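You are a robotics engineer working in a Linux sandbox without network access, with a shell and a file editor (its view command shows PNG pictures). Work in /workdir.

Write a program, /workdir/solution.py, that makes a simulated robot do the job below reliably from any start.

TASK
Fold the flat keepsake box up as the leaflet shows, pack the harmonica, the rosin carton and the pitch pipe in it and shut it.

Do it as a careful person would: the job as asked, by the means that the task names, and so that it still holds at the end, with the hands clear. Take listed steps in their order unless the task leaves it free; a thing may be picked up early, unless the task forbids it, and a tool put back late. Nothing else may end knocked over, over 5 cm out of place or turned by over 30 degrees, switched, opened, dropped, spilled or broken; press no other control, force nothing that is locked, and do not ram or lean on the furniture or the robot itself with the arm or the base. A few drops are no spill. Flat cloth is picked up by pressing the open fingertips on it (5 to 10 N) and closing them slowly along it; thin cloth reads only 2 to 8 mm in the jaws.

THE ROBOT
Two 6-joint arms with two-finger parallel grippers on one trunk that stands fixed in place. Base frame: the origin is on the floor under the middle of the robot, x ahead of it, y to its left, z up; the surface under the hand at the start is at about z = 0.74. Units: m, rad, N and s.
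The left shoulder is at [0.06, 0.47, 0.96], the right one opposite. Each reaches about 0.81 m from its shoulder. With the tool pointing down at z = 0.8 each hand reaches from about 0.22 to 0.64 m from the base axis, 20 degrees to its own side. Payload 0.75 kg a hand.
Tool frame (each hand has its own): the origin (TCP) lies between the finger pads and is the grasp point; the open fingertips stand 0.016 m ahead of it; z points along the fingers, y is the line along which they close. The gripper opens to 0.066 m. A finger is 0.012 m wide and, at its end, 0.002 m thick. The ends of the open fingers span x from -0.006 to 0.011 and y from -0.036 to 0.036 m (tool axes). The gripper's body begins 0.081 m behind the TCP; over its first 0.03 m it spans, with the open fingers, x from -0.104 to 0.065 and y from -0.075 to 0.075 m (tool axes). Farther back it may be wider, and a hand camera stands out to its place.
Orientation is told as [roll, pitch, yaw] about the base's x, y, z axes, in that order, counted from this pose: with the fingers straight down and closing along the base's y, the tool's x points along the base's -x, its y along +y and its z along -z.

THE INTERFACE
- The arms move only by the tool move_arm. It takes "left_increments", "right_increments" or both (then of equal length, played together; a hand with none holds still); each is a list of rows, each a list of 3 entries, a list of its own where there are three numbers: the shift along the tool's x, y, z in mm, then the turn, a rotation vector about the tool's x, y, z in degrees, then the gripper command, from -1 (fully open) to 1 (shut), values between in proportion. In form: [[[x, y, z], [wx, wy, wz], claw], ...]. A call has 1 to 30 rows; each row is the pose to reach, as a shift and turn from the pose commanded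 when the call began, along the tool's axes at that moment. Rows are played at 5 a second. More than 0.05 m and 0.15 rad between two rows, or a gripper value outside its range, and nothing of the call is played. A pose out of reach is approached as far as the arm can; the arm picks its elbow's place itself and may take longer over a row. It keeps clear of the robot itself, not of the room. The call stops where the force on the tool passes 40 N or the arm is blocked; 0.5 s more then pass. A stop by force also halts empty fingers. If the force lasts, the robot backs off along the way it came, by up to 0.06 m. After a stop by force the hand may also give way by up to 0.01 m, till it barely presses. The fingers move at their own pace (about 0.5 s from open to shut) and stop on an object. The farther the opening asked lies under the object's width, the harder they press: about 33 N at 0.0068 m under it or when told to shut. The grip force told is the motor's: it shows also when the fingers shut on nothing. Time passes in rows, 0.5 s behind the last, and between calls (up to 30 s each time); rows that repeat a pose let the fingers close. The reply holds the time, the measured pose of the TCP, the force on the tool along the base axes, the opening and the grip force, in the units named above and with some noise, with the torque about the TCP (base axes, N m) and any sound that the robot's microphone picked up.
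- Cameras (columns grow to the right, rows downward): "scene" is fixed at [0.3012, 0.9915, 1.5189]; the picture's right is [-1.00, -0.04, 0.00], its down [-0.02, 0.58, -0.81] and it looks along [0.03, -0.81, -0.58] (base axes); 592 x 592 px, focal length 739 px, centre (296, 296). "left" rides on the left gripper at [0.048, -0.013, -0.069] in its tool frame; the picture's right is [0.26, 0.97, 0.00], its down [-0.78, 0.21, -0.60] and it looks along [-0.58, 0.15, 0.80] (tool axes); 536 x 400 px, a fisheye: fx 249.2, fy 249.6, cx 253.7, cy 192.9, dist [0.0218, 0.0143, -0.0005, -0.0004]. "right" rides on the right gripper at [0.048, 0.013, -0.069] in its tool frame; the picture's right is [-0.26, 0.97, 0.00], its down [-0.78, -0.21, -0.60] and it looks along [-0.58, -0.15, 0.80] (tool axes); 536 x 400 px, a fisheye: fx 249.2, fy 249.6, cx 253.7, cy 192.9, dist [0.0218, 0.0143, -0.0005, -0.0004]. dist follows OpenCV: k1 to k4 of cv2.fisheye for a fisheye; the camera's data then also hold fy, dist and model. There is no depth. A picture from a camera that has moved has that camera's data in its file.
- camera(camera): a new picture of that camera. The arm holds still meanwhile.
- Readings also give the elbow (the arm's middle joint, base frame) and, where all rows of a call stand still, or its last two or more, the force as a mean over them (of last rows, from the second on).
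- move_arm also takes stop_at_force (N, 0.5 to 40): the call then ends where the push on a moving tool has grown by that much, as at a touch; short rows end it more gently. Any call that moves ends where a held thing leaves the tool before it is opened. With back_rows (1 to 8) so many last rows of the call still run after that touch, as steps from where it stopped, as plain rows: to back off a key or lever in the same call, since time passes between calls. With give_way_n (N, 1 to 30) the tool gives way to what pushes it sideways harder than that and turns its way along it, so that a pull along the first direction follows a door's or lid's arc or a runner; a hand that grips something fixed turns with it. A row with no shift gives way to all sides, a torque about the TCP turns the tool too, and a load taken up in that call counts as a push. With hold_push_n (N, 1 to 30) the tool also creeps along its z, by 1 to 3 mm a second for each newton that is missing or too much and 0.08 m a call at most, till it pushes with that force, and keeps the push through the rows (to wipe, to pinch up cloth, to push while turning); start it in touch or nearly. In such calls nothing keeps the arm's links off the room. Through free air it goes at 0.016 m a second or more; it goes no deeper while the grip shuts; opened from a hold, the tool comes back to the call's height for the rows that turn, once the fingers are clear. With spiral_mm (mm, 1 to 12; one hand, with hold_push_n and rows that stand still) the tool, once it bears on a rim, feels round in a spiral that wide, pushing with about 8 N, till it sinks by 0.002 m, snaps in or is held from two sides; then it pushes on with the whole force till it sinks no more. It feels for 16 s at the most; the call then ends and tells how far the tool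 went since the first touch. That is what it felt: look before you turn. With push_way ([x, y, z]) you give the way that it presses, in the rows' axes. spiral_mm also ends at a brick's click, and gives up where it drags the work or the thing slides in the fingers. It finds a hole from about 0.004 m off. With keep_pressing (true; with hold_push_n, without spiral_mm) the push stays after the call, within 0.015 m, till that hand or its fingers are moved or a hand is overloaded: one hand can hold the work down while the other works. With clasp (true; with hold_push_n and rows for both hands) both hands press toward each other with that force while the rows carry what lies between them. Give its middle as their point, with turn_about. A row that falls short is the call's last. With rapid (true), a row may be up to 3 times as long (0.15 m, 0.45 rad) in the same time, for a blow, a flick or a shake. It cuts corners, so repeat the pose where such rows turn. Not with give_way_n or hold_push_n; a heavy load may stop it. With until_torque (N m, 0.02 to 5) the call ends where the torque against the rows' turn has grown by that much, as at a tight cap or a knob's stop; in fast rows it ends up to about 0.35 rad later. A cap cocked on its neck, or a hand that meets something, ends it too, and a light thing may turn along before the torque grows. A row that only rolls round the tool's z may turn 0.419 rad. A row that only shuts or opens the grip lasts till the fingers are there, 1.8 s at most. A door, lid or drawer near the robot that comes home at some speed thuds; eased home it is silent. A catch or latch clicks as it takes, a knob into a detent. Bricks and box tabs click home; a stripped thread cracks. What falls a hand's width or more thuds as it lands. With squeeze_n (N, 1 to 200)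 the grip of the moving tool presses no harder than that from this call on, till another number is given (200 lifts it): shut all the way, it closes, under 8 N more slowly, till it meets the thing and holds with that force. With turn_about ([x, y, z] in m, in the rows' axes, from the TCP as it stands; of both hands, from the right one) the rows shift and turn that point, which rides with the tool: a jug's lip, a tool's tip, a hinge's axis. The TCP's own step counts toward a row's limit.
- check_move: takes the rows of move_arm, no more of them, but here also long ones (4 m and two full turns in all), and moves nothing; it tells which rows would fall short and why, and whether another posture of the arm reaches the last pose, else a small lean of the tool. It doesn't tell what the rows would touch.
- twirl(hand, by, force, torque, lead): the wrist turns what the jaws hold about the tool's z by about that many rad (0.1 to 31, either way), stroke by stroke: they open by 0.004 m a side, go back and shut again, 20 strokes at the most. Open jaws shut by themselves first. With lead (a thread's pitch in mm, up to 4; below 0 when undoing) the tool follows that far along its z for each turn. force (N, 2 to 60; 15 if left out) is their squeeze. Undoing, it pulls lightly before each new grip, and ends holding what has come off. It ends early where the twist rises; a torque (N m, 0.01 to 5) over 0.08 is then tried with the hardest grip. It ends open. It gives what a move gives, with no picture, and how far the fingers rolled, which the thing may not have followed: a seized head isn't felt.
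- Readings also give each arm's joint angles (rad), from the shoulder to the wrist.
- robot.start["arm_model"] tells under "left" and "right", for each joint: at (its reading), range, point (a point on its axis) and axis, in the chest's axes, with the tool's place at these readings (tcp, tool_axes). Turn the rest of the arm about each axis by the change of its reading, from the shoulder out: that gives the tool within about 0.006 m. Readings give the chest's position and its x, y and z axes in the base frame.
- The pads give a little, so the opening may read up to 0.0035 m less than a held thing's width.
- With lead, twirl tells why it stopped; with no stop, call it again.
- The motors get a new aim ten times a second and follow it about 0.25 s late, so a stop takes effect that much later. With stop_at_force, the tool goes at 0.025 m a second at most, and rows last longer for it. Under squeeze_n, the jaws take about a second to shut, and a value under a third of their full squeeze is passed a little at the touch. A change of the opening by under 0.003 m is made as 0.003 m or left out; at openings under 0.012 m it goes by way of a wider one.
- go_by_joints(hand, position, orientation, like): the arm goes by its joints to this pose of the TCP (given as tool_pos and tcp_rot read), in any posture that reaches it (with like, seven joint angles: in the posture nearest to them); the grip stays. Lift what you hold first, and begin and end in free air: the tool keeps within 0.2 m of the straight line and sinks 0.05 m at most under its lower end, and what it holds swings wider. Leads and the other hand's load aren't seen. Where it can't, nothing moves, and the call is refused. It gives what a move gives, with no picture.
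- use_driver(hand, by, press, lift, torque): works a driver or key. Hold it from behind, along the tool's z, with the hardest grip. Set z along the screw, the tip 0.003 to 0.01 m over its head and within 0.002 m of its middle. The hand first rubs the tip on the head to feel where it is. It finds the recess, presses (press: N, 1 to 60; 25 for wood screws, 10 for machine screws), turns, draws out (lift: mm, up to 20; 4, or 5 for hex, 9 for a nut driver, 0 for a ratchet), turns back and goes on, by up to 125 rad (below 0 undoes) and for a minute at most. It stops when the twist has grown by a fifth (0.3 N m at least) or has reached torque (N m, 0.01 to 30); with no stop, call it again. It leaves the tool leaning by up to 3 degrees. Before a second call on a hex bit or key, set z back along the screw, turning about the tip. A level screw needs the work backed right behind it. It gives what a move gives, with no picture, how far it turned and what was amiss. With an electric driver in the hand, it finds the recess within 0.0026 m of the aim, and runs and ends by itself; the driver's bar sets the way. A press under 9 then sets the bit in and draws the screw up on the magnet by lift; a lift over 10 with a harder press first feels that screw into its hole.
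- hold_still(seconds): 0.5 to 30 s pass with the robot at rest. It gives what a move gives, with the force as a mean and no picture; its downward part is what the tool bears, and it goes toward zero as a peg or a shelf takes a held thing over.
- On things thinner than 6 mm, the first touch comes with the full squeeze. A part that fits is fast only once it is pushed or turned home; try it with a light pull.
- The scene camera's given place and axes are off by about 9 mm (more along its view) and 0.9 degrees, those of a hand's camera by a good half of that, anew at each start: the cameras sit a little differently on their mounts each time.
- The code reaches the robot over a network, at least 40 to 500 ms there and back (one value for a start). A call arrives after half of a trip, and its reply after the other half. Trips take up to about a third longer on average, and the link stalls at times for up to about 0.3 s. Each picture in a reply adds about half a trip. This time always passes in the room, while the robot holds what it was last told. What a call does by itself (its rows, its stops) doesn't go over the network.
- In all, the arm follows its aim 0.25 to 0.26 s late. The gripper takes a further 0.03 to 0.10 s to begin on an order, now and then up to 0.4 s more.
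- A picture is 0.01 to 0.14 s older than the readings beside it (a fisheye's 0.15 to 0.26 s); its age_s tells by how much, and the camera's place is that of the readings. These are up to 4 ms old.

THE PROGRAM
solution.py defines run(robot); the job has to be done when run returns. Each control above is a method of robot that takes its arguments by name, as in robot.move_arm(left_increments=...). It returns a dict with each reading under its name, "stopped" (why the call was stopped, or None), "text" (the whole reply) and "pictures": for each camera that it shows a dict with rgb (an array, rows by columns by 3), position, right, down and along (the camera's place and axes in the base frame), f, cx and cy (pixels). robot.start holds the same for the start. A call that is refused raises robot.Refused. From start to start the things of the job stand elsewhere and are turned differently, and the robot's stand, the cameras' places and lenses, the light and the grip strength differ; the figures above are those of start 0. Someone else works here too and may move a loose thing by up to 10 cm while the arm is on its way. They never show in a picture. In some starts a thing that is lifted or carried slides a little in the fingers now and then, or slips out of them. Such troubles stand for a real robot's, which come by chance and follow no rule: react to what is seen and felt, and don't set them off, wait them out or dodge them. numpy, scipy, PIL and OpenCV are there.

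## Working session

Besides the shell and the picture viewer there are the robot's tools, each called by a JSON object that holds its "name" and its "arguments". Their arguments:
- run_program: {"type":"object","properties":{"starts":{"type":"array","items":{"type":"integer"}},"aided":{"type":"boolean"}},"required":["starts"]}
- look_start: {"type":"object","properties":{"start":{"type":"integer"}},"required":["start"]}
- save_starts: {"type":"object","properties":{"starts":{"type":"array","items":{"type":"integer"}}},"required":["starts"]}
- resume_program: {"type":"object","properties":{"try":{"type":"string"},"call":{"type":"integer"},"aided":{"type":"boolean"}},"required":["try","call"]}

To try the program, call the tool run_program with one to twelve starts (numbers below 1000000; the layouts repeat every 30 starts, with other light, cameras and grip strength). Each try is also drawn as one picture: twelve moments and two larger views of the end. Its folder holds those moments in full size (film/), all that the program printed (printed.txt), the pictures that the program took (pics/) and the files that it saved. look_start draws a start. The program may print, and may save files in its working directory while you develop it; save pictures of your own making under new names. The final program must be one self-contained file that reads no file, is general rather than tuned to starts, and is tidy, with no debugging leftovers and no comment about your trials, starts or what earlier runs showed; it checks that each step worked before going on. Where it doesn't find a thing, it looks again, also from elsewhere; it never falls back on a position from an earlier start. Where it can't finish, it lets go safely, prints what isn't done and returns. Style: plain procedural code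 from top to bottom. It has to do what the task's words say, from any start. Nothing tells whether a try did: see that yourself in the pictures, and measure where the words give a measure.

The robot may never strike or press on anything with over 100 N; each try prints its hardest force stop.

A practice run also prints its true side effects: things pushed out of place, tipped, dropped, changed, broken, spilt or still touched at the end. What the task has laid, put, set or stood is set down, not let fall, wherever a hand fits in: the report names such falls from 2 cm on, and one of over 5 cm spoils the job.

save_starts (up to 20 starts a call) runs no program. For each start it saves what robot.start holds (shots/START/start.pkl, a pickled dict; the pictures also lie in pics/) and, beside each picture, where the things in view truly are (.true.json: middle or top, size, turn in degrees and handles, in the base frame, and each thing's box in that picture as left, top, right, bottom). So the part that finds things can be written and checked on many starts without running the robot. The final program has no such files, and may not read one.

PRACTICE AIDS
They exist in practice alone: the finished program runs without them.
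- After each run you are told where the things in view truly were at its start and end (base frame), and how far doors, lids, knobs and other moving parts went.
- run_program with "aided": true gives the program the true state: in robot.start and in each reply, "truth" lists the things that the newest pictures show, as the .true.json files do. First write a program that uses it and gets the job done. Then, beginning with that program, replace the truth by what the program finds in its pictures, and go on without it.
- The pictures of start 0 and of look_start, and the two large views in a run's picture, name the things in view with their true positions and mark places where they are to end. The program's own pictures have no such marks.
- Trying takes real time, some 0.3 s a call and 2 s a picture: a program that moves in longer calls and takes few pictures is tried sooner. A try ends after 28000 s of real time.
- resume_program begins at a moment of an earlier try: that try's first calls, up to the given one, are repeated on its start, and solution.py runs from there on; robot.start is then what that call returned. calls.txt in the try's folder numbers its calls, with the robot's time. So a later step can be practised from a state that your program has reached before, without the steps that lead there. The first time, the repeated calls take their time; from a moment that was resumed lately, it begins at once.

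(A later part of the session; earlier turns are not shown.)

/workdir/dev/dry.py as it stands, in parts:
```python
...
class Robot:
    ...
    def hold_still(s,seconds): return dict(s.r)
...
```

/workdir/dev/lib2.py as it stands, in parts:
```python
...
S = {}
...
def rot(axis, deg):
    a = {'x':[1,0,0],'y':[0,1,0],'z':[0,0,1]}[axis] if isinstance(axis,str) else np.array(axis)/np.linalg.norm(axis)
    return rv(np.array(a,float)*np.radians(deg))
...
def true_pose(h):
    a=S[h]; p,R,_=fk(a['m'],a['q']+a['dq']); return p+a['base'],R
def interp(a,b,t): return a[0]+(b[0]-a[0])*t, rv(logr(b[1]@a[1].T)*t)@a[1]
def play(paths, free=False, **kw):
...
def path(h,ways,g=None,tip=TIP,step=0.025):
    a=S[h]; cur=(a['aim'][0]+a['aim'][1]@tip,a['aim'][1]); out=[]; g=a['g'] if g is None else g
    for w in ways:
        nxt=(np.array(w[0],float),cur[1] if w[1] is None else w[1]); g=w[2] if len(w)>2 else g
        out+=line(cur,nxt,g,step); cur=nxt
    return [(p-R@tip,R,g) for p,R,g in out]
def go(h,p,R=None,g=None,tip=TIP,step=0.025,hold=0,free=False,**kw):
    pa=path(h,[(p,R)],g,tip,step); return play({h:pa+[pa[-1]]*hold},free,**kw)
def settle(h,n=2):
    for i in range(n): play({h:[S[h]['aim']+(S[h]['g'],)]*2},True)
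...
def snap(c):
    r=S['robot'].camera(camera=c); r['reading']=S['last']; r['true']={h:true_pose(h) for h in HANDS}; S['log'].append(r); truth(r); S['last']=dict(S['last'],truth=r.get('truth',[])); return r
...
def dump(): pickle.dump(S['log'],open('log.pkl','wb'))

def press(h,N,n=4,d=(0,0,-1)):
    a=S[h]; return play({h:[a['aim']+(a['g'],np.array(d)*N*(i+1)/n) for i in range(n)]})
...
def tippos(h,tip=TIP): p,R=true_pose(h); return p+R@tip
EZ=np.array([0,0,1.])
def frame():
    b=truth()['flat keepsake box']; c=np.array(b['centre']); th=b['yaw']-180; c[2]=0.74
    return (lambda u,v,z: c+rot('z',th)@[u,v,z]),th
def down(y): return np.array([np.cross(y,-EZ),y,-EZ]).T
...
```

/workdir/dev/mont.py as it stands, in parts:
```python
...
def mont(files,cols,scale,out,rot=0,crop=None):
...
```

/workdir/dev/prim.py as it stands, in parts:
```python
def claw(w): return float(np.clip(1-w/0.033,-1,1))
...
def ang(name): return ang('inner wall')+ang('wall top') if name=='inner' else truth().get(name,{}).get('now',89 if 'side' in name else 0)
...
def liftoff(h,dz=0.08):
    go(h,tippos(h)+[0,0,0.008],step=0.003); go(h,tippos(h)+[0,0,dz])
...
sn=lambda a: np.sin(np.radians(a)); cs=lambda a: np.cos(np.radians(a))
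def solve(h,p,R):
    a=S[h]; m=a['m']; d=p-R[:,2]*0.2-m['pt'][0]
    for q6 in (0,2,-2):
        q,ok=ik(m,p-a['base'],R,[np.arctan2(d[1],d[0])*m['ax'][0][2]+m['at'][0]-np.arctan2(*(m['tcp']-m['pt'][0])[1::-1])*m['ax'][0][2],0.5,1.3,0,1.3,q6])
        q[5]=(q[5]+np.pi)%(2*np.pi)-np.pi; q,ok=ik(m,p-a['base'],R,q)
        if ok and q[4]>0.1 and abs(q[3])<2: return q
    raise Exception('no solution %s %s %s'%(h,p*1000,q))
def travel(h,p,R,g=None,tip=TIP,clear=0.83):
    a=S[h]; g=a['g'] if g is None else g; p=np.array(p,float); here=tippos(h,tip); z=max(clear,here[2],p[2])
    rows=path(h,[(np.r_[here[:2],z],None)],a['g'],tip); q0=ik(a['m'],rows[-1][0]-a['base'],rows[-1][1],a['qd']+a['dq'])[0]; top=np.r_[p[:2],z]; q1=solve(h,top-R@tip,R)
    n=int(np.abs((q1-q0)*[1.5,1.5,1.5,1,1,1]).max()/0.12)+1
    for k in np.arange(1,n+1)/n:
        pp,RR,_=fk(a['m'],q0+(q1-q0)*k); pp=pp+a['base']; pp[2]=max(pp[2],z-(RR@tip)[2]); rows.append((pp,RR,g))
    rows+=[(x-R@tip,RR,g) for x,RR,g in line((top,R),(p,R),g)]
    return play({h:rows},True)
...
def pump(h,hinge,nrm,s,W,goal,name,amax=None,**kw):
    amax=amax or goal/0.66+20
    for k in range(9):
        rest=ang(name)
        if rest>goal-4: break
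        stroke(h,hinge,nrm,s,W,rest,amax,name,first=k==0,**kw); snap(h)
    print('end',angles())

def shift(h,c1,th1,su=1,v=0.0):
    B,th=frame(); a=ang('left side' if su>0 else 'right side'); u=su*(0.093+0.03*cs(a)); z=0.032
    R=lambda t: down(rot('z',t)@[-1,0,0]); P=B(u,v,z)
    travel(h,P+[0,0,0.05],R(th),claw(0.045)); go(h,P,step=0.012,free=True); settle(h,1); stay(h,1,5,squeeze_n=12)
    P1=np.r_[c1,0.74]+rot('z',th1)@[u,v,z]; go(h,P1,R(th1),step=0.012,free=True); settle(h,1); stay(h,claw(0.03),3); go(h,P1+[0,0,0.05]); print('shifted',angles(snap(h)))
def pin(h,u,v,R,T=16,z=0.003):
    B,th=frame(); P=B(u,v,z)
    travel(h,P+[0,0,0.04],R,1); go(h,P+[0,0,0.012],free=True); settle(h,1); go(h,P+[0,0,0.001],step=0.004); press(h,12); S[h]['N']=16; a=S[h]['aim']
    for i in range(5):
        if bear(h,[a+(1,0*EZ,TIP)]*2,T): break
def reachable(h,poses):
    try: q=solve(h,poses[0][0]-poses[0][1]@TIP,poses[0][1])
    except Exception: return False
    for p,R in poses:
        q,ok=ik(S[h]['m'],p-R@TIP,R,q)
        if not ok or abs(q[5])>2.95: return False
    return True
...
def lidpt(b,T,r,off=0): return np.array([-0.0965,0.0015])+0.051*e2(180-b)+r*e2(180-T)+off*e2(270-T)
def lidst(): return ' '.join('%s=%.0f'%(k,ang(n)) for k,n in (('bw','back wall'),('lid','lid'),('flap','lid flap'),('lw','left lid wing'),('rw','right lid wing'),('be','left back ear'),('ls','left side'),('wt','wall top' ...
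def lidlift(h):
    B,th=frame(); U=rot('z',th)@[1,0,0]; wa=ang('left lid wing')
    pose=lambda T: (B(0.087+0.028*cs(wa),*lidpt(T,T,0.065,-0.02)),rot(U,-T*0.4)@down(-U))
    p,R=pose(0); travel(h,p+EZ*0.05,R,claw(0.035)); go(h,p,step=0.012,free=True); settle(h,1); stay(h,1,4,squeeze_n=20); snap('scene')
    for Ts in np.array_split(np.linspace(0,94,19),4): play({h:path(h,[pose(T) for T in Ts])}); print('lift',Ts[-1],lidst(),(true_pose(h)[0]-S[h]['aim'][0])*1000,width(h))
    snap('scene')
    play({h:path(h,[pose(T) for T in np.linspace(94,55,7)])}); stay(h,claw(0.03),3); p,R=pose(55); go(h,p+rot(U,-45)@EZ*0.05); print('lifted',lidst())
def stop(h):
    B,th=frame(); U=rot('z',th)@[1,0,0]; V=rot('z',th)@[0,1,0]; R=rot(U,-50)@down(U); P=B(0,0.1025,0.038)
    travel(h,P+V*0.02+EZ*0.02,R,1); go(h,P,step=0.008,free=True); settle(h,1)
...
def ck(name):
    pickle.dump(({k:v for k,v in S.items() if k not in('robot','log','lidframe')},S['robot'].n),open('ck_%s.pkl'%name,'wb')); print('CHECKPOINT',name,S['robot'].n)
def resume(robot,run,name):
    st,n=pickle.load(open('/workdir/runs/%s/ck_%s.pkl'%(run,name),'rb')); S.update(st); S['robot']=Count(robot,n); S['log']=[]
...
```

```bash
cd /workdir && cat >> dev/prim.py <<'EOF'
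def shut2(h):
    B,th=frame(); U=rot('z',th)@[1,0,0]; V=rot('z',th)@[0,1,0]; T0=ang('back wall')+ang('lid'); bw=lambda T: np.interp(T,[0,90],[0,90])
    def pose(T,r=0.145,off=0.004,u=0.0,gam=0,w=0):
        e=V*cs(180-T)+EZ*sn(180-T); R=rot(e,gam)@rot(U,np.clip(160-T,15,min(70,36+T)))@down(U)
        return B(u,*lidpt(bw(T),T,r,off))+R[:,1]*w/2,R,claw(w)
    p,R,g=pose(T0,0.22,0.04); travel(h,p,R,1,clear=0.74+lidpt(T0,T0,0.183,-0.042)[1]+0.06); go(h,*pose(T0,off=0.03),free=True); settle(h,1)
    def run(tag,poses):
        play({h:path(h,poses)},True); print(tag,lidst(),(true_pose(h)[0]-S[h]['aim'][0])*1000)
    for Ts in np.array_split(np.arange(T0,120.1,3),3): run('push %.0f'%Ts[-1],[pose(T) for T in Ts])
    ck('up')
    run('open',[pose(120,u=0.056,w=0.066)]); run('tilt',[pose(120,u=0.056,w=0.066,gam=22)]); snap('scene')
    run('126',[pose(126,u=0.056,w=0.066,gam=22)])
    for u in (0.04,0.03,0.022): run('in',[pose(126,u=u,w=0.066,gam=22)])
    snap('scene'); snap('left')
    for T in range(132,153,5): run('T%d'%T,[pose(T-2.5,u=0.022,w=0.066,gam=22),pose(T,u=0.022,w=0.066,gam=22)])
    snap('scene'); run('out',[pose(152,u=0.04,w=0.066,gam=22)]); run('off',[pose(152,u=0.04,w=0.066,gam=22,off=0.04)]); ck('entered'); snap('scene')
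    liftoff('left',0.02); go('left',tippos('left')+V*0.06+EZ*0.03)
    run('closed',[pose(152,off=0.04)])
    for T in (155,160,165,170): run('T%d'%T,[pose(T-2.5),pose(T)])
    ck('down'); snap('left')
    for N in (3,6,10,15): press(h,N,2); print(N,lidst())
    run('home',[pose(180,off=0.002)]); press(h,10,2); print(lidst())
EOF
cat > dev/e14.py <<'EOF'
def run(robot):
    resume(robot,'057_start19','wing2'); h='right'; t0=time.time(); T=lambda s: print('TIME',s,int(time.time()-t0),S['robot'].n,S['last']['clock'])
    shift(h,(0.385,-0.10),0,v=-0.02); snap('scene')
    pump(h,(-0.087,-0.235),(-1,0),1,0.0425,94,'right lid wing',amax=168); ck('wing1'); T('wing1')
    shift(h,(0.31,-0.08),0,v=-0.02); go(h,[0.38,-0.3,0.9]); snap(h); snap('scene'); ck('left')
    pin('left',-0.03,-0.02,rot('x',-25)@down(np.array([1.,0,0])),22); snap('left'); lidlift(h); snap('scene'); liftoff('left'); snap('left'); snap(h); snap('scene'); ck('raised'); T('raised')
    pin('left',0,0.093,rot('x',-50)@down(np.array([1.,0,0])),14,0.056); snap('left'); shut2(h); snap('scene'); snap('left')
    liftoff(h); snap(h); print('off',lidst()); S['robot'].hold_still(seconds=10); snap(h); snap('scene'); print('off',lidst()); T('end')
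    dump()
EOF
cat dev/lib2.py dev/prim.py dev/e14.py > solution.py; cat dev/dry.py; python3 - <<'EOF'
exec(open('/workdir/dev/lib2.py').read()+open('/workdir/dev/prim.py').read())
st,n=pickle.load(open('/workdir/runs/057_start19/ck_raised.pkl','rb')); S.update(st)
B,th=frame(); U=rot('z',th)@[1,0,0]; V=rot('z',th)@[0,1,0]
def pose(T,r=0.145,off=0.004,u=0.0,gam=0,w=0):
    e=V*cs(180-T)+EZ*sn(180-T); R=rot(e,gam)@rot(U,np.clip(160-T,15,min(70,36+T)))@down(U)
    return B(u,*lidpt(min(T,90),T,r,off))+R[:,1]*w/2,R,claw(w)
for T in (120,135,152):
    p,R,g=pose(T,u=0.03,w=0.066,gam=22); n=V*cs(270-T)+EZ*sn(270-T)
    wr=p-R[:,2]*0.216
    print(T,p*1000,'far finger depth',R[:,1]@n*66,'reach',np.linalg.norm(wr-[0.06,-0.47,0.96]),reachable('right',[(p,R)]))
for T in (25,60,90,120,170):
    p,R,g=pose(T); print(T,p*1000,np.linalg.norm(p-R[:,2]*0.216-[0.06,-0.47,0.96]),reachable('right',[(p,R)]))
EOF
```

```text
import sys,pickle,json,runpy,os,copy
import numpy as np
from scipy.spatial.transform import Rotation as Rot
sys.path.insert(0,'/workdir/dev'); import lib2 as L
n=int(sys.argv[1]); st=pickle.load(open(f'/workdir/shots/{n}/start.pkl','rb'))
st['truth']=list({t['name']:t for c in ('scene','left','right') for t in json.load(open(f'/workdir/shots/{n}/pics/000_{c}.true.json'))['things']}.values())
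class Robot:
    class Refused(Exception): pass
    start=st
    def __init__(s):
        s.r=dict(st); s.cmd={h:(np.array(st[h+'_tool_pos'])+[0,0,0.007],L.R0) for h in L.HANDS}; s.m={h:L.model(st['arm_model'][h]) for h in L.HANDS}; s.q={h:s.m[h]['at'] for h in L.HANDS}; s.n=0
    def move_arm(s,**k):
        s.r=dict(s.r); s.n+=1
        for h in L.HANDS:
            rows=k.get(h+'_increments')
            if not rows: continue
            p0,R0=s.cmd[h]; prev=s.cmd[h]; assert len(rows)<=30
            for d,w,g in rows:
                cur=(p0+R0@np.array(d)/1000,R0@L.rv(np.radians(w)))
                assert np.linalg.norm(cur[0]-prev[0])<0.05 and np.linalg.norm(L.logr(cur[1]@prev[1].T))<0.15 and -1<=g<=1,('row too long',h,cur[0]-prev[0])
                prev=cur; qc=L.ik(s.m[h],*cur,s.q[h])[0]; qc=qc-L.SAG*L.fk(s.m[h],qc)[2][2]; s.q[h]=np.clip(s.q[h],qc-L.DEAD,qc+L.DEAD)
            s.cmd[h]=cur; p,R,_=L.fk(s.m[h],s.q[h]); s.r[h+'_tool_pos']=list(p); s.r[h+'_tcp_rot']=list(Rot.from_matrix(R@L.R0).as_euler('xyz')); s.r[h+'_joint angles']=list(np.insert(s.q[h],2,0)); s.r[h+"_grip_width"]=(1-g)*0.033; s.r[h+"_finger_force"]=10
        return s.r
    def camera(s,camera): return dict(s.r)
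    def hold_still(s,seconds): return dict(s.r)
for t in st["truth"]:
    if t["name"]=="flat keepsake box" and len(sys.argv)>2: t["centre"]=[float(sys.argv[2]),float(sys.argv[3]),0.741]; t["yaw"]=180+float(sys.argv[4])
os.makedirs('/tmp/dry',exist_ok=True); os.chdir('/tmp/dry')
import io,contextlib
r=Robot()
with contextlib.redirect_stdout(io.StringIO()): runpy.run_path('/workdir/solution.py')['run'](r)
print('dry ok',r.n,'moves')
120 [378.4 -87.6 913.9] far finger depth -24.724035165450193 reach 0.49107717070111884 True
135 [376.9 -58.9 889.1] far finger depth -24.724035165450193 reach 0.5315408693518606 True
152 [375.7 -35.4 853.2] far finger depth -24.72403516545019 reach 0.5634755030274771 True
25 [ 331.4 -349.4  820.7] 0.291507320406023 True
60 [ 327.4 -271.7  909.2] 0.27897754510684764 True
90 [ 322.3 -174.4  937.5] 0.29281854902891336 True
120 [ 318.4 -101.4  920.1] 0.3731254517729894 True
170 [314.6 -28.5 821.6] 0.46908015277016873 True
```

{"name": "resume_program", "arguments": {"try": "057_start19", "call": 908, "aided": true}}

```text
start 19: the program ran to its end; ended at 1630 s after 181 calls; force stops 5, the hardest at 45 N; side effects: flat box lid is still touched; flat box flap is still touched; picture: runs/058_start19/film.png
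truly, at the start (base frame, m): flat keepsake box middle [0.386, -0.026, 0.741], turned 179.0 degrees; harmonica middle [0.341, 0.387, 0.749], turned -59.0 degrees; flat keepsake box inside top [0.386, -0.027, 0.743], turned 179.0 degrees; rosin carton middle [0.276, 0.246, 0.749], turned -162.0 degrees; pitch pipe middle [0.443, 0.278, 0.748], turned 76.0 degrees; flat keepsake box right side middle [0.269, -0.023, 0.741], turned to 0.0 degrees (shut 90.0, open 0.0); flat keepsake box right front ear middle [0.272, 0.1, 0.741], turned to -0.0 degrees (shut 90.0, open 0.0); flat keepsake box front wall middle [0.389, 0.097, 0.741], turned to -0.0 degrees (shut 90.0, open 0.0); flat keepsake box wall top middle [0.39, 0.125, 0.741], turned to -0.0 degrees (shut 90.0, open 0.0); flat keepsake box inner wall middle [0.39, 0.154, 0.741], turned to 0.0 degrees (shut 90.0, open 0.0); flat keepsake box right back ear middle [0.266, -0.144, 0.741], turned to 0.0 degrees (shut 90.0, open 0.0); flat keepsake box back wall middle [0.383, -0.148, 0.741], turned to -0.0 degrees (shut 90.0, open 0.0); flat keepsake box left side middle [0.503, -0.029, 0.741], turned to 0.0 degrees (shut 90.0, open 0.0); flat keepsake box left front ear middle [0.506, 0.094, 0.741], turned to -0.0 degrees (shut 90.0, open 0.0); flat keepsake box left back ear middle [0.5, -0.15, 0.741], turned to 0.0 degrees (shut 90.0, open 0.0); flat keepsake box right lid wing middle [0.272, -0.265, 0.741], turned to 0.0 degrees (shut 90.0, open 0.0)
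truly, at the end (base frame, m): flat keepsake box middle [0.288, 0.153, 0.787], turned -175.0 degrees; harmonica middle [0.341, 0.387, 0.749], turned -59.0 degrees; flat keepsake box inside top [0.287, 0.151, 0.788], turned -175.0 degrees; flat keepsake box lid middle [0.245, -0.001, 0.891], turned to 53.7 degrees (shut 90.0, open 0.0); flat keepsake box left back ear middle [0.339, 0.067, 0.841], turned to 96.2 degrees (shut 90.0, open 0.0); flat keepsake box left lid wing middle [0.327, 0.023, 0.943], turned to 56.0 degrees (shut 90.0, open 0.0); flat keepsake box left side middle [0.356, 0.159, 0.853], turned to 88.7 degrees (shut 90.0, open 0.0); flat keepsake box lid flap middle [0.194, 0.003, 0.983], turned to 55.5 degrees (shut 90.0, open 0.0); flat keepsake box back wall middle [0.292, 0.034, 0.8], turned to 30.1 degrees (shut 90.0, open 0.0); flat keepsake box right lid wing middle [0.165, 0.012, 0.854], turned to 92.6 degrees (shut 90.0, open 0.0); flat keepsake box right back ear middle [0.229, 0.057, 0.78], turned to 95.4 degrees (shut 90.0, open 0.0); flat keepsake box wall top middle [0.255, 0.244, 0.831], turned to 79.4 degrees (shut 90.0, open 0.0); flat keepsake box inner wall middle [0.267, 0.241, 0.809], turned to 99.6 degrees (shut 90.0, open 0.0); flat keepsake box right side middle [0.196, 0.145, 0.765], turned to 91.5 degrees (shut 90.0, open 0.0)
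truly, parts that move: flat keepsake box right side turns from 90 (shut) to 0 (open) degrees: 0 at the start, 0 to 91.5 on the way, 91.5 at the end; flat keepsake box right front ear turns from 90 (shut) to 0 (open) degrees: -0 at the start, -0 to 89.6 on the way, 89.6 at the end; flat keepsake box front wall turns from 90 (shut) to 0 (open) degrees: -0 at the start, -0 to 90.5 on the way, 89.5 at the end; flat keepsake box wall top turns from 90 (shut) to 0 (open) degrees: -0 at the start, -0 to 87.7 on the way, 79.4 at the end; flat keepsake box inner wall turns from 90 (shut) to 0 (open) degrees: 0 at the start, 0 to 99.6 on the way, 99.6 at the end; flat keepsake box right back ear turns from 90 (shut) to 0 (open) degrees: 0 at the start, 0 to 172 on the way, 95.4 at the end; flat keepsake box back wall turns from 90 (shut) to 0 (open) degrees: -0 at the start, -0.6 to 91.3 on the way, 30.1 at the end; flat keepsake box left side turns from 90 (shut) to 0 (open) degrees: 0 at the start, 0 to 89.6 on the way, 88.7 at the end
179.0 6 [ 2.2 -1.9 13. ]
STOPPED stopped in row 2 (right hand): the force on the tool passed its limit at 40 N (the reading [11.0, 8.8, 6.7]
T142 bw=91 lid=40 flap=93 lw=80 rw=92 be=103 ls=89 wt=87 [0.311, -0.083, 0.756] 180.0 9 [0. 0. 0.]
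STOPPED stopped in row 3 (right hand): the force on the tool passed its limit at 42 N (the reading [11.2, 9.5, 6.8]
T147 bw=91 lid=40 flap=93 lw=80 rw=92 be=106 ls=89 wt=84 [0.313, -0.083, 0.76] -180.0 11 [0. 0. 0.]
STOPPED stopped in row 3 (right hand): the force on the tool passed its limit at 45 N (the reading [10.3, 9.7, 5.2]
T152 bw=91 lid=40 flap=93 lw=78 rw=92 be=109 ls=88 wt=80 [0.314, -0.083, 0.764] -179.0 14 [0. 0. 0.]
STOPPED stopped in row 3 (right hand): the force on the tool passed its limit at 45 N (the reading [12.3, 11.6, 6.6]
out bw=91 lid=40 flap=93 lw=78 rw=92 be=111 ls=88 wt=80 [0.316, -0.083, 0.77] -178.0 17 [0. 0. 0.]
off bw=91 lid=40 flap=93 lw=77 rw=92 be=111 ls=88 wt=80 [0.316, -0.083, 0.765] -178.0 14 [-9.6 14.8 19.6]
CHECKPOINT entered 1065
closed bw=59 lid=26 flap=93 lw=56 rw=92 be=97 ls=88 wt=80 [0.272, 0.073, 0.747] 179.0 4 [  2.   -7.8 -20.3]
T155 bw=50 lid=41 flap=93 lw=56 rw=92 be=97 ls=89 wt=80 [0.267, 0.079, 0.743] 180.0 1 [ 21.5 -11.1   2.4]
T160 bw=37 lid=56 flap=93 lw=56 rw=92 be=97 ls=89 wt=80 [0.266, 0.086, 0.743] 180.0 1 [ 23.6 -15.6   1.2]
T165 bw=15 lid=83 flap=93 lw=56 rw=92 be=96 ls=89 wt=80 [0.27, 0.111, 0.757] 179.0 8 [11.5 -5.4  1.4]
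STOPPED stopped in row 2 (right hand): the arm was blocked (hand on something outside); the comman [-0.3, -2.7, -1.0]
T170 bw=11 lid=85 flap=93 lw=56 rw=92 be=96 ls=89 wt=80 [0.268, 0.116, 0.754] 179.0 7 [0. 0. 0.]
CHECKPOINT down 1074
3 bw=9 lid=90 flap=87 lw=56 rw=92 be=96 ls=89 wt=80 [0.269, 0.117, 0.76] 179.0 9
6 bw=9 lid=90 flap=87 lw=56 rw=92 be=96 ls=89 wt=80 [0.269, 0.117, 0.761] 179.0 10
10 bw=9 lid=90 flap=87 lw=56 rw=92 be=96 ls=89 wt=80 [0.269, 0.117, 0.761] 179.0 10
15 bw=9 lid=90 flap=88 lw=56 rw=92 be=96 ls=89 wt=80 [0.269, 0.116, 0.761] 179.0 10
STOPPED stopped in row 2 (right hand): the arm was blocked (hand on something outside); the comman [2.8, 3.3, -2.1]
home bw=9 lid=88 flap=84 lw=56 rw=92 be=96 ls=89 wt=80 [0.266, 0.119, 0.756] 180.0 9 [0. 0. 0.]
bw=9 lid=89 flap=84 lw=56 rw=92 be=96 ls=89 wt=80 [0.267, 0.118, 0.758] 179.0 9
off bw=28 lid=57 flap=53 lw=56 rw=94 be=96 ls=89 wt=79 [0.289, 0.152, 0.786] -175.0 29
off bw=30 lid=54 flap=56 lw=56 rw=93 be=96 ls=89 wt=79 [0.288, 0.153, 0.787] -175.0 29
TIME end 562 1089 1618.0
```

```bash
cd /workdir && cut -c1-230 runs/058_start19/printed.txt
```

```text
shifted fw=89 iw=92 lbe=96 lfe=90 llw=56 ls=89 lf=93 rbe=95 rfe=90 rlw=60 rs=89 wt=88 | [0.389, -0.115, 0.742] 180.0 0
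STOPPED stopped in row 3 (right hand): the force on the tool passed its limit at 40 N (the reading [7.1, 2.1, 4.1]
right lid wing rest 60 d 36 [a60 in-34 c1 w66 f0 z21] t24 [a100 in-34 c1 w40 f0 z29] fw=89 iw=92 lbe=96 lfe=90 llw=56 ls=89 lf=93 rbe=95 rfe=90 rlw=65 rs=89 wt=88 | [0.389, -0.114, 0.742] 180.0 0
right lid wing rest 65 d 40 [a65 in-38 c0 w66 f1 z23] t24 [a101 in-38 c1 w43 f0 z31] t50 [a139 in-37 c1 w24 f0 z26] a~158 r32 [a152 in-37 c-2 w17 f0 z27] a~169 r34 [a163 in-38 c-1 w11 f0 z25] fw=89 iw=92 lbe=96 lfe=90 llw=56 ls=89
right lid wing rest 89 d 40 [a89 in-39 c0 w66 f0 z23] t24 [a104 in-39 c2 w43 f0 z28] t50 [a142 in-40 c2 w25 f0 z23] a~160 r31 [a157 in-41 c2 w16 f0 z29] a~168 r34 [a164 in-41 c1 w11 f0 z25] fw=89 iw=92 lbe=96 lfe=90 llw=56 ls=89 l
end fw=89 iw=92 lbe=96 lfe=90 llw=56 ls=89 lf=93 rbe=95 rfe=90 rlw=92 rs=89 wt=87 | [0.391, -0.114, 0.742] 180.0 0
CHECKPOINT wing1 993
TIME wing1 257 993 1489.0
shifted fw=89 iw=92 lbe=96 lfe=90 llw=56 ls=90 lf=93 rbe=95 rfe=90 rlw=92 rs=89 wt=87 | [0.314, -0.084, 0.742] 180.0 0
CHECKPOINT left 1005
lift 20.88888888888889 bw=14 lid=-0 flap=93 lw=83 rw=92 be=96 ls=90 wt=87 [0.315, -0.081, 0.741] -179.0 0 [-7.1 -0.7 -6.5] 0.0028
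lift 47.0 bw=39 lid=-1 flap=93 lw=85 rw=92 be=96 ls=90 wt=87 [0.316, -0.08, 0.741] -179.0 0 [-6.7 -0.8 -4.9] 0.0024
lift 73.11111111111111 bw=63 lid=-1 flap=93 lw=84 rw=92 be=96 ls=90 wt=87 [0.317, -0.079, 0.741] -178.0 0 [-5.6 -3.9 -3. ] 0.0024
lift 94.0 bw=83 lid=0 flap=93 lw=84 rw=92 be=96 ls=90 wt=87 [0.318, -0.078, 0.741] -177.0 0 [-5.  -0.4 -0.1] 0.0024
lifted bw=24 lid=-1 flap=93 lw=56 rw=92 be=96 ls=90 wt=87 [0.318, -0.078, 0.741] -177.0 0
CHECKPOINT raised 1034
TIME raised 370 1034 1545.7
push 53 bw=52 lid=2 flap=93 lw=56 rw=92 be=96 ls=90 wt=87 [0.318, -0.079, 0.742] -177.0 0 [-1.5 -2.1  0.3]
push 86 bw=80 lid=7 flap=93 lw=56 rw=92 be=96 ls=90 wt=87 [0.318, -0.079, 0.742] -177.0 0 [-0.  -0.4  1.8]
push 119 bw=91 lid=26 flap=93 lw=56 rw=92 be=96 ls=90 wt=87 [0.318, -0.079, 0.743] -177.0 1 [1.9 0.4 3.9]
CHECKPOINT up 1048
open bw=91 lid=27 flap=93 lw=56 rw=92 be=96 ls=90 wt=87 [0.318, -0.079, 0.743] -177.0 1 [-2.5 -2.4  1.8]
tilt bw=91 lid=28 flap=93 lw=56 rw=92 be=96 ls=90 wt=87 [0.318, -0.079, 0.742] -177.0 1 [ 0.8 -1.6 -1.1]
126 bw=91 lid=34 flap=93 lw=56 rw=92 be=96 ls=90 wt=87 [0.318, -0.079, 0.742] -177.0 1 [ 2.1 -1.9  0.9]
in bw=91 lid=35 flap=93 lw=56 rw=92 be=96 ls=90 wt=87 [0.318, -0.079, 0.742] -177.0 1 [ 2.6  0.  -3.9]
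in bw=91 lid=34 flap=93 lw=68 rw=92 be=96 ls=90 wt=87 [0.318, -0.079, 0.742] -177.0 0 [ 4.5 -3.8  0.7]
in bw=91 lid=34 flap=93 lw=80 rw=92 be=96 ls=90 wt=87 [0.315, -0.081, 0.743] -178.0 1 [ 4.7 -2.6  0.3]
T132 bw=91 lid=40 flap=93 lw=82 rw=92 be=96 ls=90 wt=87 [0.31, -0.084, 0.749] 179.0 4 [ 0.6 -0.8  3.4]
T137 bw=91 lid=40 flap=93 lw=81 rw=92 be=99 ls=89 wt=87 [0.31, -0.083, 0.752] 179.0 6 [ 2.2 -1.9 13. ]
STOPPED stopped in row 2 (right hand): the force on the tool passed its limit at 40 N (the reading [11.0, 8.8, 6.7]
T142 bw=91 lid=40 flap=93 lw=80 rw=92 be=103 ls=89 wt=87 [0.311, -0.083, 0.756] 180.0 9 [0. 0. 0.]
STOPPED stopped in row 3 (right hand): the force on the tool passed its limit at 42 N (the reading [11.2, 9.5, 6.8]
T147 bw=91 lid=40 flap=93 lw=80 rw=92 be=106 ls=89 wt=84 [0.313, -0.083, 0.76] -180.0 11 [0. 0. 0.]
STOPPED stopped in row 3 (right hand): the force on the tool passed its limit at 45 N (the reading [10.3, 9.7, 5.2]
T152 bw=91 lid=40 flap=93 lw=78 rw=92 be=109 ls=88 wt=80 [0.314, -0.083, 0.764] -179.0 14 [0. 0. 0.]
STOPPED stopped in row 3 (right hand): the force on the tool passed its limit at 45 N (the reading [12.3, 11.6, 6.6]
out bw=91 lid=40 flap=93 lw=78 rw=92 be=111 ls=88 wt=80 [0.316, -0.083, 0.77] -178.0 17 [0. 0. 0.]
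off bw=91 lid=40 flap=93 lw=77 rw=92 be=111 ls=88 wt=80 [0.316, -0.083, 0.765] -178.0 14 [-9.6 14.8 19.6]
CHECKPOINT entered 1065
closed bw=59 lid=26 flap=93 lw=56 rw=92 be=97 ls=88 wt=80 [0.272, 0.073, 0.747] 179.0 4 [  2.   -7.8 -20.3]
T155 bw=50 lid=41 flap=93 lw=56 rw=92 be=97 ls=89 wt=80 [0.267, 0.079, 0.743] 180.0 1 [ 21.5 -11.1   2.4]
T160 bw=37 lid=56 flap=93 lw=56 rw=92 be=97 ls=89 wt=80 [0.266, 0.086, 0.743] 180.0 1 [ 23.6 -15.6   1.2]
T165 bw=15 lid=83 flap=93 lw=56 rw=92 be=96 ls=89 wt=80 [0.27, 0.111, 0.757] 179.0 8 [11.5 -5.4  1.4]
STOPPED stopped in row 2 (right hand): the arm was blocked (hand on something outside); the comman [-0.3, -2.7, -1.0]
T170 bw=11 lid=85 flap=93 lw=56 rw=92 be=96 ls=89 wt=80 [0.268, 0.116, 0.754] 179.0 7 [0. 0. 0.]
CHECKPOINT down 1074
3 bw=9 lid=90 flap=87 lw=56 rw=92 be=96 ls=89 wt=80 [0.269, 0.117, 0.76] 179.0 9
6 bw=9 lid=90 flap=87 lw=56 rw=92 be=96 ls=89 wt=80 [0.269, 0.117, 0.761] 179.0 10
10 bw=9 lid=90 flap=87 lw=56 rw=92 be=96 ls=89 wt=80 [0.269, 0.117, 0.761] 179.0 10
15 bw=9 lid=90 flap=88 lw=56 rw=92 be=96 ls=89 wt=80 [0.269, 0.116, 0.761] 179.0 10
STOPPED stopped in row 2 (right hand): the arm was blocked (hand on something outside); the comman [2.8, 3.3, -2.1]
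home bw=9 lid=88 flap=84 lw=56 rw=92 be=96 ls=89 wt=80 [0.266, 0.119, 0.756] 180.0 9 [0. 0. 0.]
bw=9 lid=89 flap=84 lw=56 rw=92 be=96 ls=89 wt=80 [0.267, 0.118, 0.758] 179.0 9
off bw=28 lid=57 flap=53 lw=56 rw=94 be=96 ls=89 wt=79 [0.289, 0.152, 0.786] -175.0 29
off bw=30 lid=54 flap=56 lw=56 rw=93 be=96 ls=89 wt=79 [0.288, 0.153, 0.787] -175.0 29
TIME end 562 1089 1618.0
```

```bash
cd /workdir && ls runs/058_start19/pics/*.png | tail -22 | xargs -n1 basename | tr '\n' ' '; cat dev/mont.py
```

```text
1094_left.png 1099_scene.png 1104_scene.png 1108_scene.png 1111_left.png 1112_right.png 1113_scene.png 1120_left.png 1130_scene.png 1135_scene.png 1136_left.png 1142_scene.png 1145_scene.png 1154_left.png 1161_scene.png 1162_left.png 1165_right.png 1167_right.png 1168_scene.png 986_right.png 995_right.png 996_scene.png import sys,glob
from PIL import Image, ImageDraw
def mont(files,cols,scale,out,rot=0,crop=None):
    ims=[]
    for f in files:
        m=Image.open(f).convert('RGB')
        if crop: m=m.crop(crop)
        if rot and 'scene' not in f and 'film' not in f: m=m.rotate(rot)
        m=m.resize((int(m.width*scale),int(m.height*scale)),Image.LANCZOS)
        ImageDraw.Draw(m).text((3,3),f.split('/')[-1][:-4],fill=(0,255,255)); ims.append(m)
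    w=max(m.width for m in ims);h=max(m.height for m in ims)
    W=Image.new('RGB',(w*cols,h*((len(ims)+cols-1)//cols)))
    for i,m in enumerate(ims): W.paste(m,((i%cols)*w,(i//cols)*h))
    W.save(out)
if __name__=='__main__':
    mont(sys.argv[3:],int(sys.argv[1]),float(sys.argv[2]),'/workdir/v/a.png',rot=180)
```

```bash
cd /workdir && python3 - <<'EOF'
import sys; sys.path.insert(0,'dev')
from mont import mont
p='runs/058_start19/pics/'
mont([p+f for f in ('1130_scene.png','1135_scene.png','1142_scene.png','1145_scene.png')],4,1.6,'v/a.png',crop=(220,190,450,420))
mont([p+f for f in ('1120_left.png','1136_left.png')],2,1.2,'v/b.png',rot=180)
EOF
```

```text
(no output)
```

View /workdir/v/a.png

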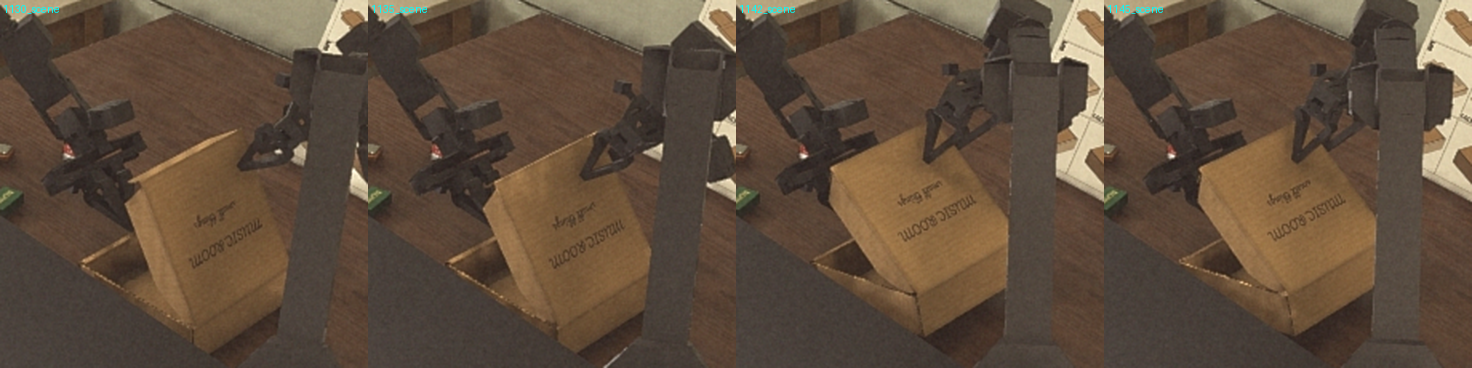

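View /workdir/v/b.png

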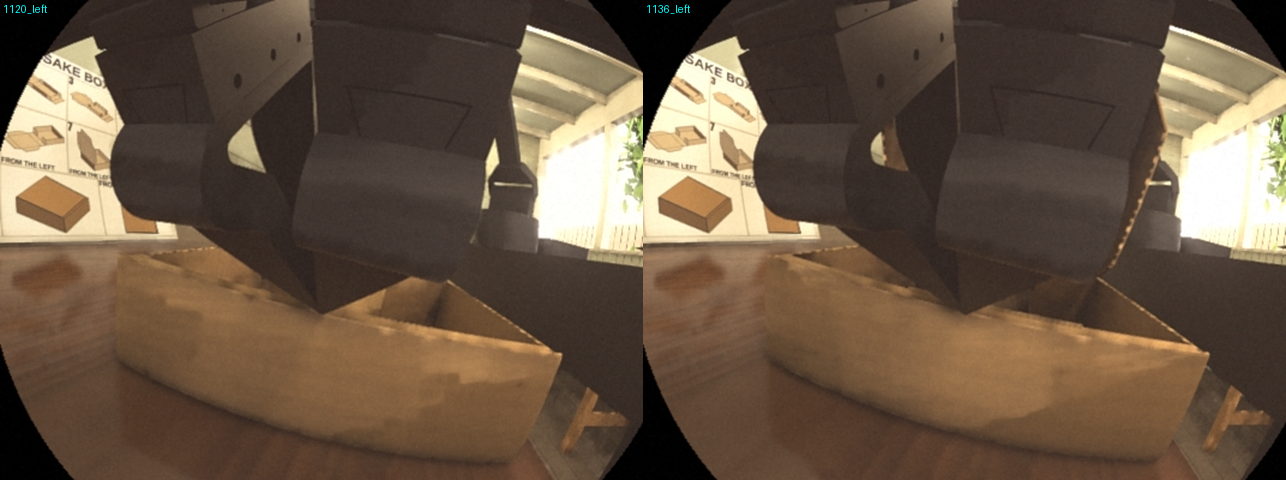

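```bash
cd /workdir && cat >> dev/prim.py <<'EOF'
def both(ways,F=None,free=True):
    ps={h:path(h,w) for h,w in ways.items()}; n=max(len(p) for p in ps.values())
    return play({h:[p[min(len(p)-1,int((i+1)*len(p)/n-1e-9))]+((F[h],) if F else ()) for i in range(n)] for h,p in ps.items()},free)
def shutposes():
    B,th=frame(); U=rot('z',th)@[1,0,0]; V=rot('z',th)@[0,1,0]
    def pose(T,r=0.14,off=0.004,u=0.0,gam=0,w=0):
        e=V*cs(180-T)+EZ*sn(180-T); R=rot(e,-gam)@rot(U,np.clip(160-T,15,min(70,36+T)))@down(U)
        return B(u,*lidpt(min(T,90),T,r,off))-R[:,1]*w/2,R,claw(w)
    def wing(T,u): return B(u,*lidpt(90,T,0.135,-0.024)),rot(np.cross(EZ,U*cs(50)+V*sn(50)),50)@down(U*sn(50)-V*cs(50)),1
    return pose,wing,U,V
def shut3():
    h='right'; pose,wing,U,V=shutposes(); T0=ang('back wall')+ang('lid')
    p,R,g=pose(T0,0.22,0.04); travel(h,p,R,1,clear=0.74+lidpt(T0,T0,0.183,-0.042)[1]+0.06); go(h,*pose(T0,off=0.03),free=True); settle(h,1)
    def run(tag,poses,lp=None,F=None):
        both(dict(right=poses,left=lp) if lp else dict(right=poses),F); print(tag,lidst(),*[(true_pose(k)[0]-S[k]['aim'][0])*1000 for k in HANDS])
    for Ts in np.array_split(np.arange(T0,118.1,3),3): run('push %.0f'%Ts[-1],[pose(T) for T in Ts])
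    ck('up'); go('left',tippos('left')+V*0.03+EZ*0.02); p,R,g=wing(120,0.135); go('left',p+V*0.07+U*0.02,R); go('left',p,free=True)
    st=lambda T,u,off=0.004: pose(T,u=0.061-u,w=0.066,gam=22,off=off)
    run('open',[pose(120,u=-0.056,w=0.066),st(120,0.117)]); snap('scene')
    run('near',[st(120,0.105)],[wing(120,0.105)]); F={'right':U*5,'left':-U*5}
    for u in (0.09,0.08): run('in',[st(120,u)],[wing(120,u)],F)
    snap('scene'); snap('left'); snap('right')
    for T in range(128,153,8): run('T%d'%T,[st(T-4,0.08),st(T,0.08)],[wing(T-4,0.08),wing(T,0.08)],F)
    snap('scene'); run('out',[st(152,0.105)],[wing(152,0.105)]); run('off',[st(152,0.105,0.04)],[wing(152,0.15)]); snap('scene'); ck('entered')
    go('left',tippos('left')+V*0.08+EZ*0.03); snap('left'); pose,wing,U,V=shutposes()
    run('closed',[pose(152,off=0.04)])
    for T in (155,160,165,170): run('T%d'%T,[pose(T-2.5),pose(T)])
    ck('down'); snap('left')
    for N in (3,6,10,15): press(h,N,2); print(N,lidst())
    run('home',[pose(180,off=0.002)]); press(h,10,2); print(lidst())
EOF
cat > dev/e14.py <<'EOF'
def run(robot):
    resume(robot,'057_start19','raised'); h='right'; t0=time.time(); T=lambda s: print('TIME',s,int(time.time()-t0),S['robot'].n,S['last']['clock'])
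    go('left',[0.33,0.2,0.92]); travel(h,[0.40,-0.15,0.93],down(np.array([-1.,0,0])),clear=0.95)
    shift(h,(0.35,-0.03),15,v=0.0); snap('scene'); ck('placed')
    stop('left'); snap('left'); shut3(); snap('scene'); snap('left')
    liftoff(h); snap(h); print('off',lidst()); S['robot'].hold_still(seconds=10); snap(h); snap('scene'); print('off',lidst()); T('end')
    dump()
EOF
cat dev/lib2.py dev/prim.py dev/e14.py > solution.py; python3 - <<'EOF'
exec(open('/workdir/dev/lib2.py').read()+open('/workdir/dev/prim.py').read())
st,n=pickle.load(open('/workdir/runs/057_start19/ck_raised.pkl','rb')); S.update(st); print(tippos('right'),tippos('left'))
S['last']=dict(S['last'],truth=[]); b=S['tr']['flat keepsake box']; b['centre']=[0.35,-0.03,0.74]; b['yaw']=195
pose,wing,U,V=shutposes()
for T in (120,135,152):
    p,R,g=pose(T,u=-0.02,w=0.066,gam=22); n=V*cs(270-T)+EZ*sn(270-T)
    wr=p-R[:,2]*0.216; c=[p+R@[x,y,z-0.016] for x,y,z in [(0.028,-0.075,-0.115),(-0.028,-0.075,-0.115),(0.028,0.075,-0.115),(-0.104,-0.024,-0.15),(0.065,-0.02,-0.09)]]
    print(T,p*1000,'wing finger depth',-R[:,1]@n*66,'reach',np.linalg.norm(wr-[0.06,-0.47,0.96]),reachable('right',[(p,R)]),np.min(c,0)*1000)
    p,R,g=wing(T,0.08); print('  left',p*1000,np.linalg.norm(p-R[:,2]*0.216-[0.06,0.47,0.96]),reachable('left',[(p,R)]),solve('left',p,R),R[:,0])
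for T in (25,60,90,120,170):
    p,R,g=pose(T); print(T,p*1000,np.linalg.norm(p-R[:,2]*0.216-[0.06,-0.47,0.96]),reachable('right',[(p,R)]))
EOF
```

```text
[ 0.4 -0.2  0.9] [ 0.3 -0.1  0.8]
120 [306.1 -61.7 909.6] wing finger depth -24.724035165450196 reach 0.35348566564596867 True [ 206.  -246.9  958.4]
  left [429.4 -17.2 897.4] 0.5590833183536666 True [ 0.7  0.9  0.9  0.9  1.2 -1.6] [ 0.3  0.6 -0.8]
135 [299.  -35.  885.6] wing finger depth -24.724035165450193 reach 0.40100034798949935 True [ 191.8 -202.4  965.8]
  left [423.2   6.1 871. ] 0.5372173408725104 True [ 0.6  0.8  1.1  1.   1.2 -1.8] [ 0.3  0.6 -0.8]
152 [293.1 -13.1 850.8] wing finger depth -24.72403516545019 reach 0.43334591233493563 True [ 179.3 -165.2  936.7]
  left [418.5  23.5 834.7] 0.5211969612650551 True [ 0.6  0.9  1.2  1.   1.1 -1.9] [ 0.3  0.6 -0.8]
25 [ 420.2 -292.1  818.6] 0.4107785064582331 True
60 [ 400.6 -218.8  904.9] 0.3974155777139477 True
90 [ 376.  -127.1  932.5] 0.3994319910007256 True
120 [357.8 -58.9 915.7] 0.45026634120324666 True
170 [339.5   9.3 820.7] 0.5216223178143127 True
```

{"name": "resume_program", "arguments": {"try": "057_start19", "call": 948, "aided": true}}

```text
start 19: the program crashed; ended at 1437 s after 6 calls; force stops 0; side effects: flat box left side is still touched; picture: runs/059_start19/film.png
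truly, at the start (base frame, m): flat keepsake box middle [0.386, -0.026, 0.741], turned 179.0 degrees; harmonica middle [0.341, 0.387, 0.749], turned -59.0 degrees; flat keepsake box inside top [0.386, -0.027, 0.743], turned 179.0 degrees; rosin carton middle [0.276, 0.246, 0.749], turned -162.0 degrees; pitch pipe middle [0.443, 0.278, 0.748], turned 76.0 degrees; flat keepsake box right side middle [0.269, -0.023, 0.741], turned to 0.0 degrees (shut 90.0, open 0.0); flat keepsake box right front ear middle [0.272, 0.1, 0.741], turned to -0.0 degrees (shut 90.0, open 0.0); flat keepsake box front wall middle [0.389, 0.097, 0.741], turned to -0.0 degrees (shut 90.0, open 0.0); flat keepsake box wall top middle [0.39, 0.125, 0.741], turned to -0.0 degrees (shut 90.0, open 0.0); flat keepsake box inner wall middle [0.39, 0.154, 0.741], turned to 0.0 degrees (shut 90.0, open 0.0); flat keepsake box right back ear middle [0.266, -0.144, 0.741], turned to 0.0 degrees (shut 90.0, open 0.0); flat keepsake box back wall middle [0.383, -0.148, 0.741], turned to -0.0 degrees (shut 90.0, open 0.0); flat keepsake box left side middle [0.503, -0.029, 0.741], turned to 0.0 degrees (shut 90.0, open 0.0); flat keepsake box left front ear middle [0.506, 0.094, 0.741], turned to -0.0 degrees (shut 90.0, open 0.0); flat keepsake box left back ear middle [0.5, -0.15, 0.741], turned to 0.0 degrees (shut 90.0, open 0.0); flat keepsake box right lid wing middle [0.272, -0.265, 0.741], turned to 0.0 degrees (shut 90.0, open 0.0)
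truly, at the end (base frame, m): flat keepsake box middle [0.317, -0.074, 0.741], turned -177.0 degrees; harmonica middle [0.341, 0.387, 0.749], turned -59.0 degrees; flat keepsake box inside top [0.317, -0.075, 0.743], turned -177.0 degrees; rosin carton middle [0.276, 0.246, 0.749], turned -162.0 degrees; pitch pipe middle [0.443, 0.278, 0.748], turned 76.0 degrees; flat keepsake box left side middle [0.409, -0.068, 0.767], turned to 89.9 degrees (shut 90.0, open 0.0); flat keepsake box left back ear middle [0.385, -0.16, 0.767], turned to 96.4 degrees (shut 90.0, open 0.0); flat keepsake box left front ear middle [0.374, 0.023, 0.767], turned to 89.6 degrees (shut 90.0, open 0.0); flat keepsake box inner wall middle [0.312, 0.016, 0.768], turned to 91.7 degrees (shut 90.0, open 0.0); flat keepsake box wall top middle [0.312, 0.02, 0.793], turned to 87.5 degrees (shut 90.0, open 0.0); flat keepsake box front wall middle [0.312, 0.023, 0.767], turned to 89.4 degrees (shut 90.0, open 0.0); flat keepsake box back wall middle [0.324, -0.194, 0.752], turned to 23.7 degrees (shut 90.0, open 0.0); flat keepsake box right back ear middle [0.259, -0.168, 0.767], turned to 95.5 degrees (shut 90.0, open 0.0); flat keepsake box right side middle [0.225, -0.079, 0.767], turned to 89.1 degrees (shut 90.0, open 0.0); flat keepsake box left lid wing middle [0.428, -0.292, 0.814], turned to 55.9 degrees (shut 90.0, open 0.0); flat keepsake box lid middle [0.33, -0.301, 0.797], turned to -1.2 degrees (shut 90.0, open 0.0)
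truly, parts that move: flat keepsake box right side turns from 90 (shut) to 0 (open) degrees: 0 at the start, 0 to 89.1 on the way, 89.1 at the end; flat keepsake box right front ear turns from 90 (shut) to 0 (open) degrees: -0 at the start, -0 to -0 on the way, -0 at the end; flat keepsake box front wall turns from 90 (shut) to 0 (open) degrees: -0 at the start, -0 to 89.4 on the way, 89.4 at the end; flat keepsake box wall top turns from 90 (shut) to 0 (open) degrees: -0 at the start, -0 to 87.5 on the way, 87.5 at the end; flat keepsake box inner wall turns from 90 (shut) to 0 (open) degrees: 0 at the start, 0 to 91.7 on the way, 91.7 at the end; flat keepsake box right back ear turns from 90 (shut) to 0 (open) degrees: 0 at the start, 0 to 95.5 on the way, 95.5 at the end; flat keepsake box back wall turns from 90 (shut) to 0 (open) degrees: -0 at the start, -0 to 82.4 on the way, 23.7 at the end; flat keepsake box left side turns from 90 (shut) to 0 (open) degrees: 0 at the start, 0 to 89.9 on the way, 89.9 at the end
Traceback (most recent call last):
  File "solution.py", line 363, in run
    shift(h,(0.35,-0.03),15,v=0.0); snap('scene'); ck('placed')
    ~~~~~^^^^^^^^^^^^^^^^^^^^^^^^^
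  File "solution.py", line 219, in shift
    P1=np.r_[c1,0.74]+rot('z',th1)@[u,v,z]; go(h,P1,R(th1),step=0.012,free=True); settle(h,1); stay(h,claw(0.03),3); go(h,P1+[0,0,0.05]); print('shifted',angles(snap(h)))
                                            ~~^^^^^^^^^^^^^^^^^^^^^^^^^^^^^^^^^^
  File "solution.py", line 106, in go
    pa=path(h,[(p,R)],g,tip,step); return play({h:pa+[pa[-1]]*hold},free,**kw)
                                          ~~~~^^^^^^^^^^^^^^^^^^^^^^^^^^^^^^^^
  File "solution.py", line 55, in play
    if not ok: raise Exception('unreachable %s %s %s'%(h,p*1000,qn))
               ^^^^^^^^^^^^^^^^^^^^^^^^^^^^^^^^^^^^^^^^^^^^^^^^^^^^^
Exception: unreachable right [438.9  -2.3 788. ] [ 0.9  1.3  0.2 -0.1  1.6 -0.9]
```

```bash
cd /workdir && cut -c1-230 runs/059_start19/printed.txt
```

```text
Traceback (most recent call last):
  File "solution.py", line 363, in run
    shift(h,(0.35,-0.03),15,v=0.0); snap('scene'); ck('placed')
    ~~~~~^^^^^^^^^^^^^^^^^^^^^^^^^
  File "solution.py", line 219, in shift
    P1=np.r_[c1,0.74]+rot('z',th1)@[u,v,z]; go(h,P1,R(th1),step=0.012,free=True); settle(h,1); stay(h,claw(0.03),3); go(h,P1+[0,0,0.05]); print('shifted',angles(snap(h)))
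                                            ~~^^^^^^^^^^^^^^^^^^^^^^^^^^^^^^^^^^
  File "solution.py", line 106, in go
    pa=path(h,[(p,R)],g,tip,step); return play({h:pa+[pa[-1]]*hold},free,**kw)
                                          ~~~~^^^^^^^^^^^^^^^^^^^^^^^^^^^^^^^^
  File "solution.py", line 55, in play
    if not ok: raise Exception('unreachable %s %s %s'%(h,p*1000,qn))
               ^^^^^^^^^^^^^^^^^^^^^^^^^^^^^^^^^^^^^^^^^^^^^^^^^^^^^
Exception: unreachable right [438.9  -2.3 788. ] [ 0.9  1.3  0.2 -0.1  1.6 -0.9]
```

```bash
cd /workdir && sed -i "s/shift(h,(0.35,-0.03),15,v=0.0)/shift(h,(0.35,-0.04),15,v=-0.045)/" dev/e14.py && cat dev/lib2.py dev/prim.py dev/e14.py > solution.py
```

```text
(no output)
```

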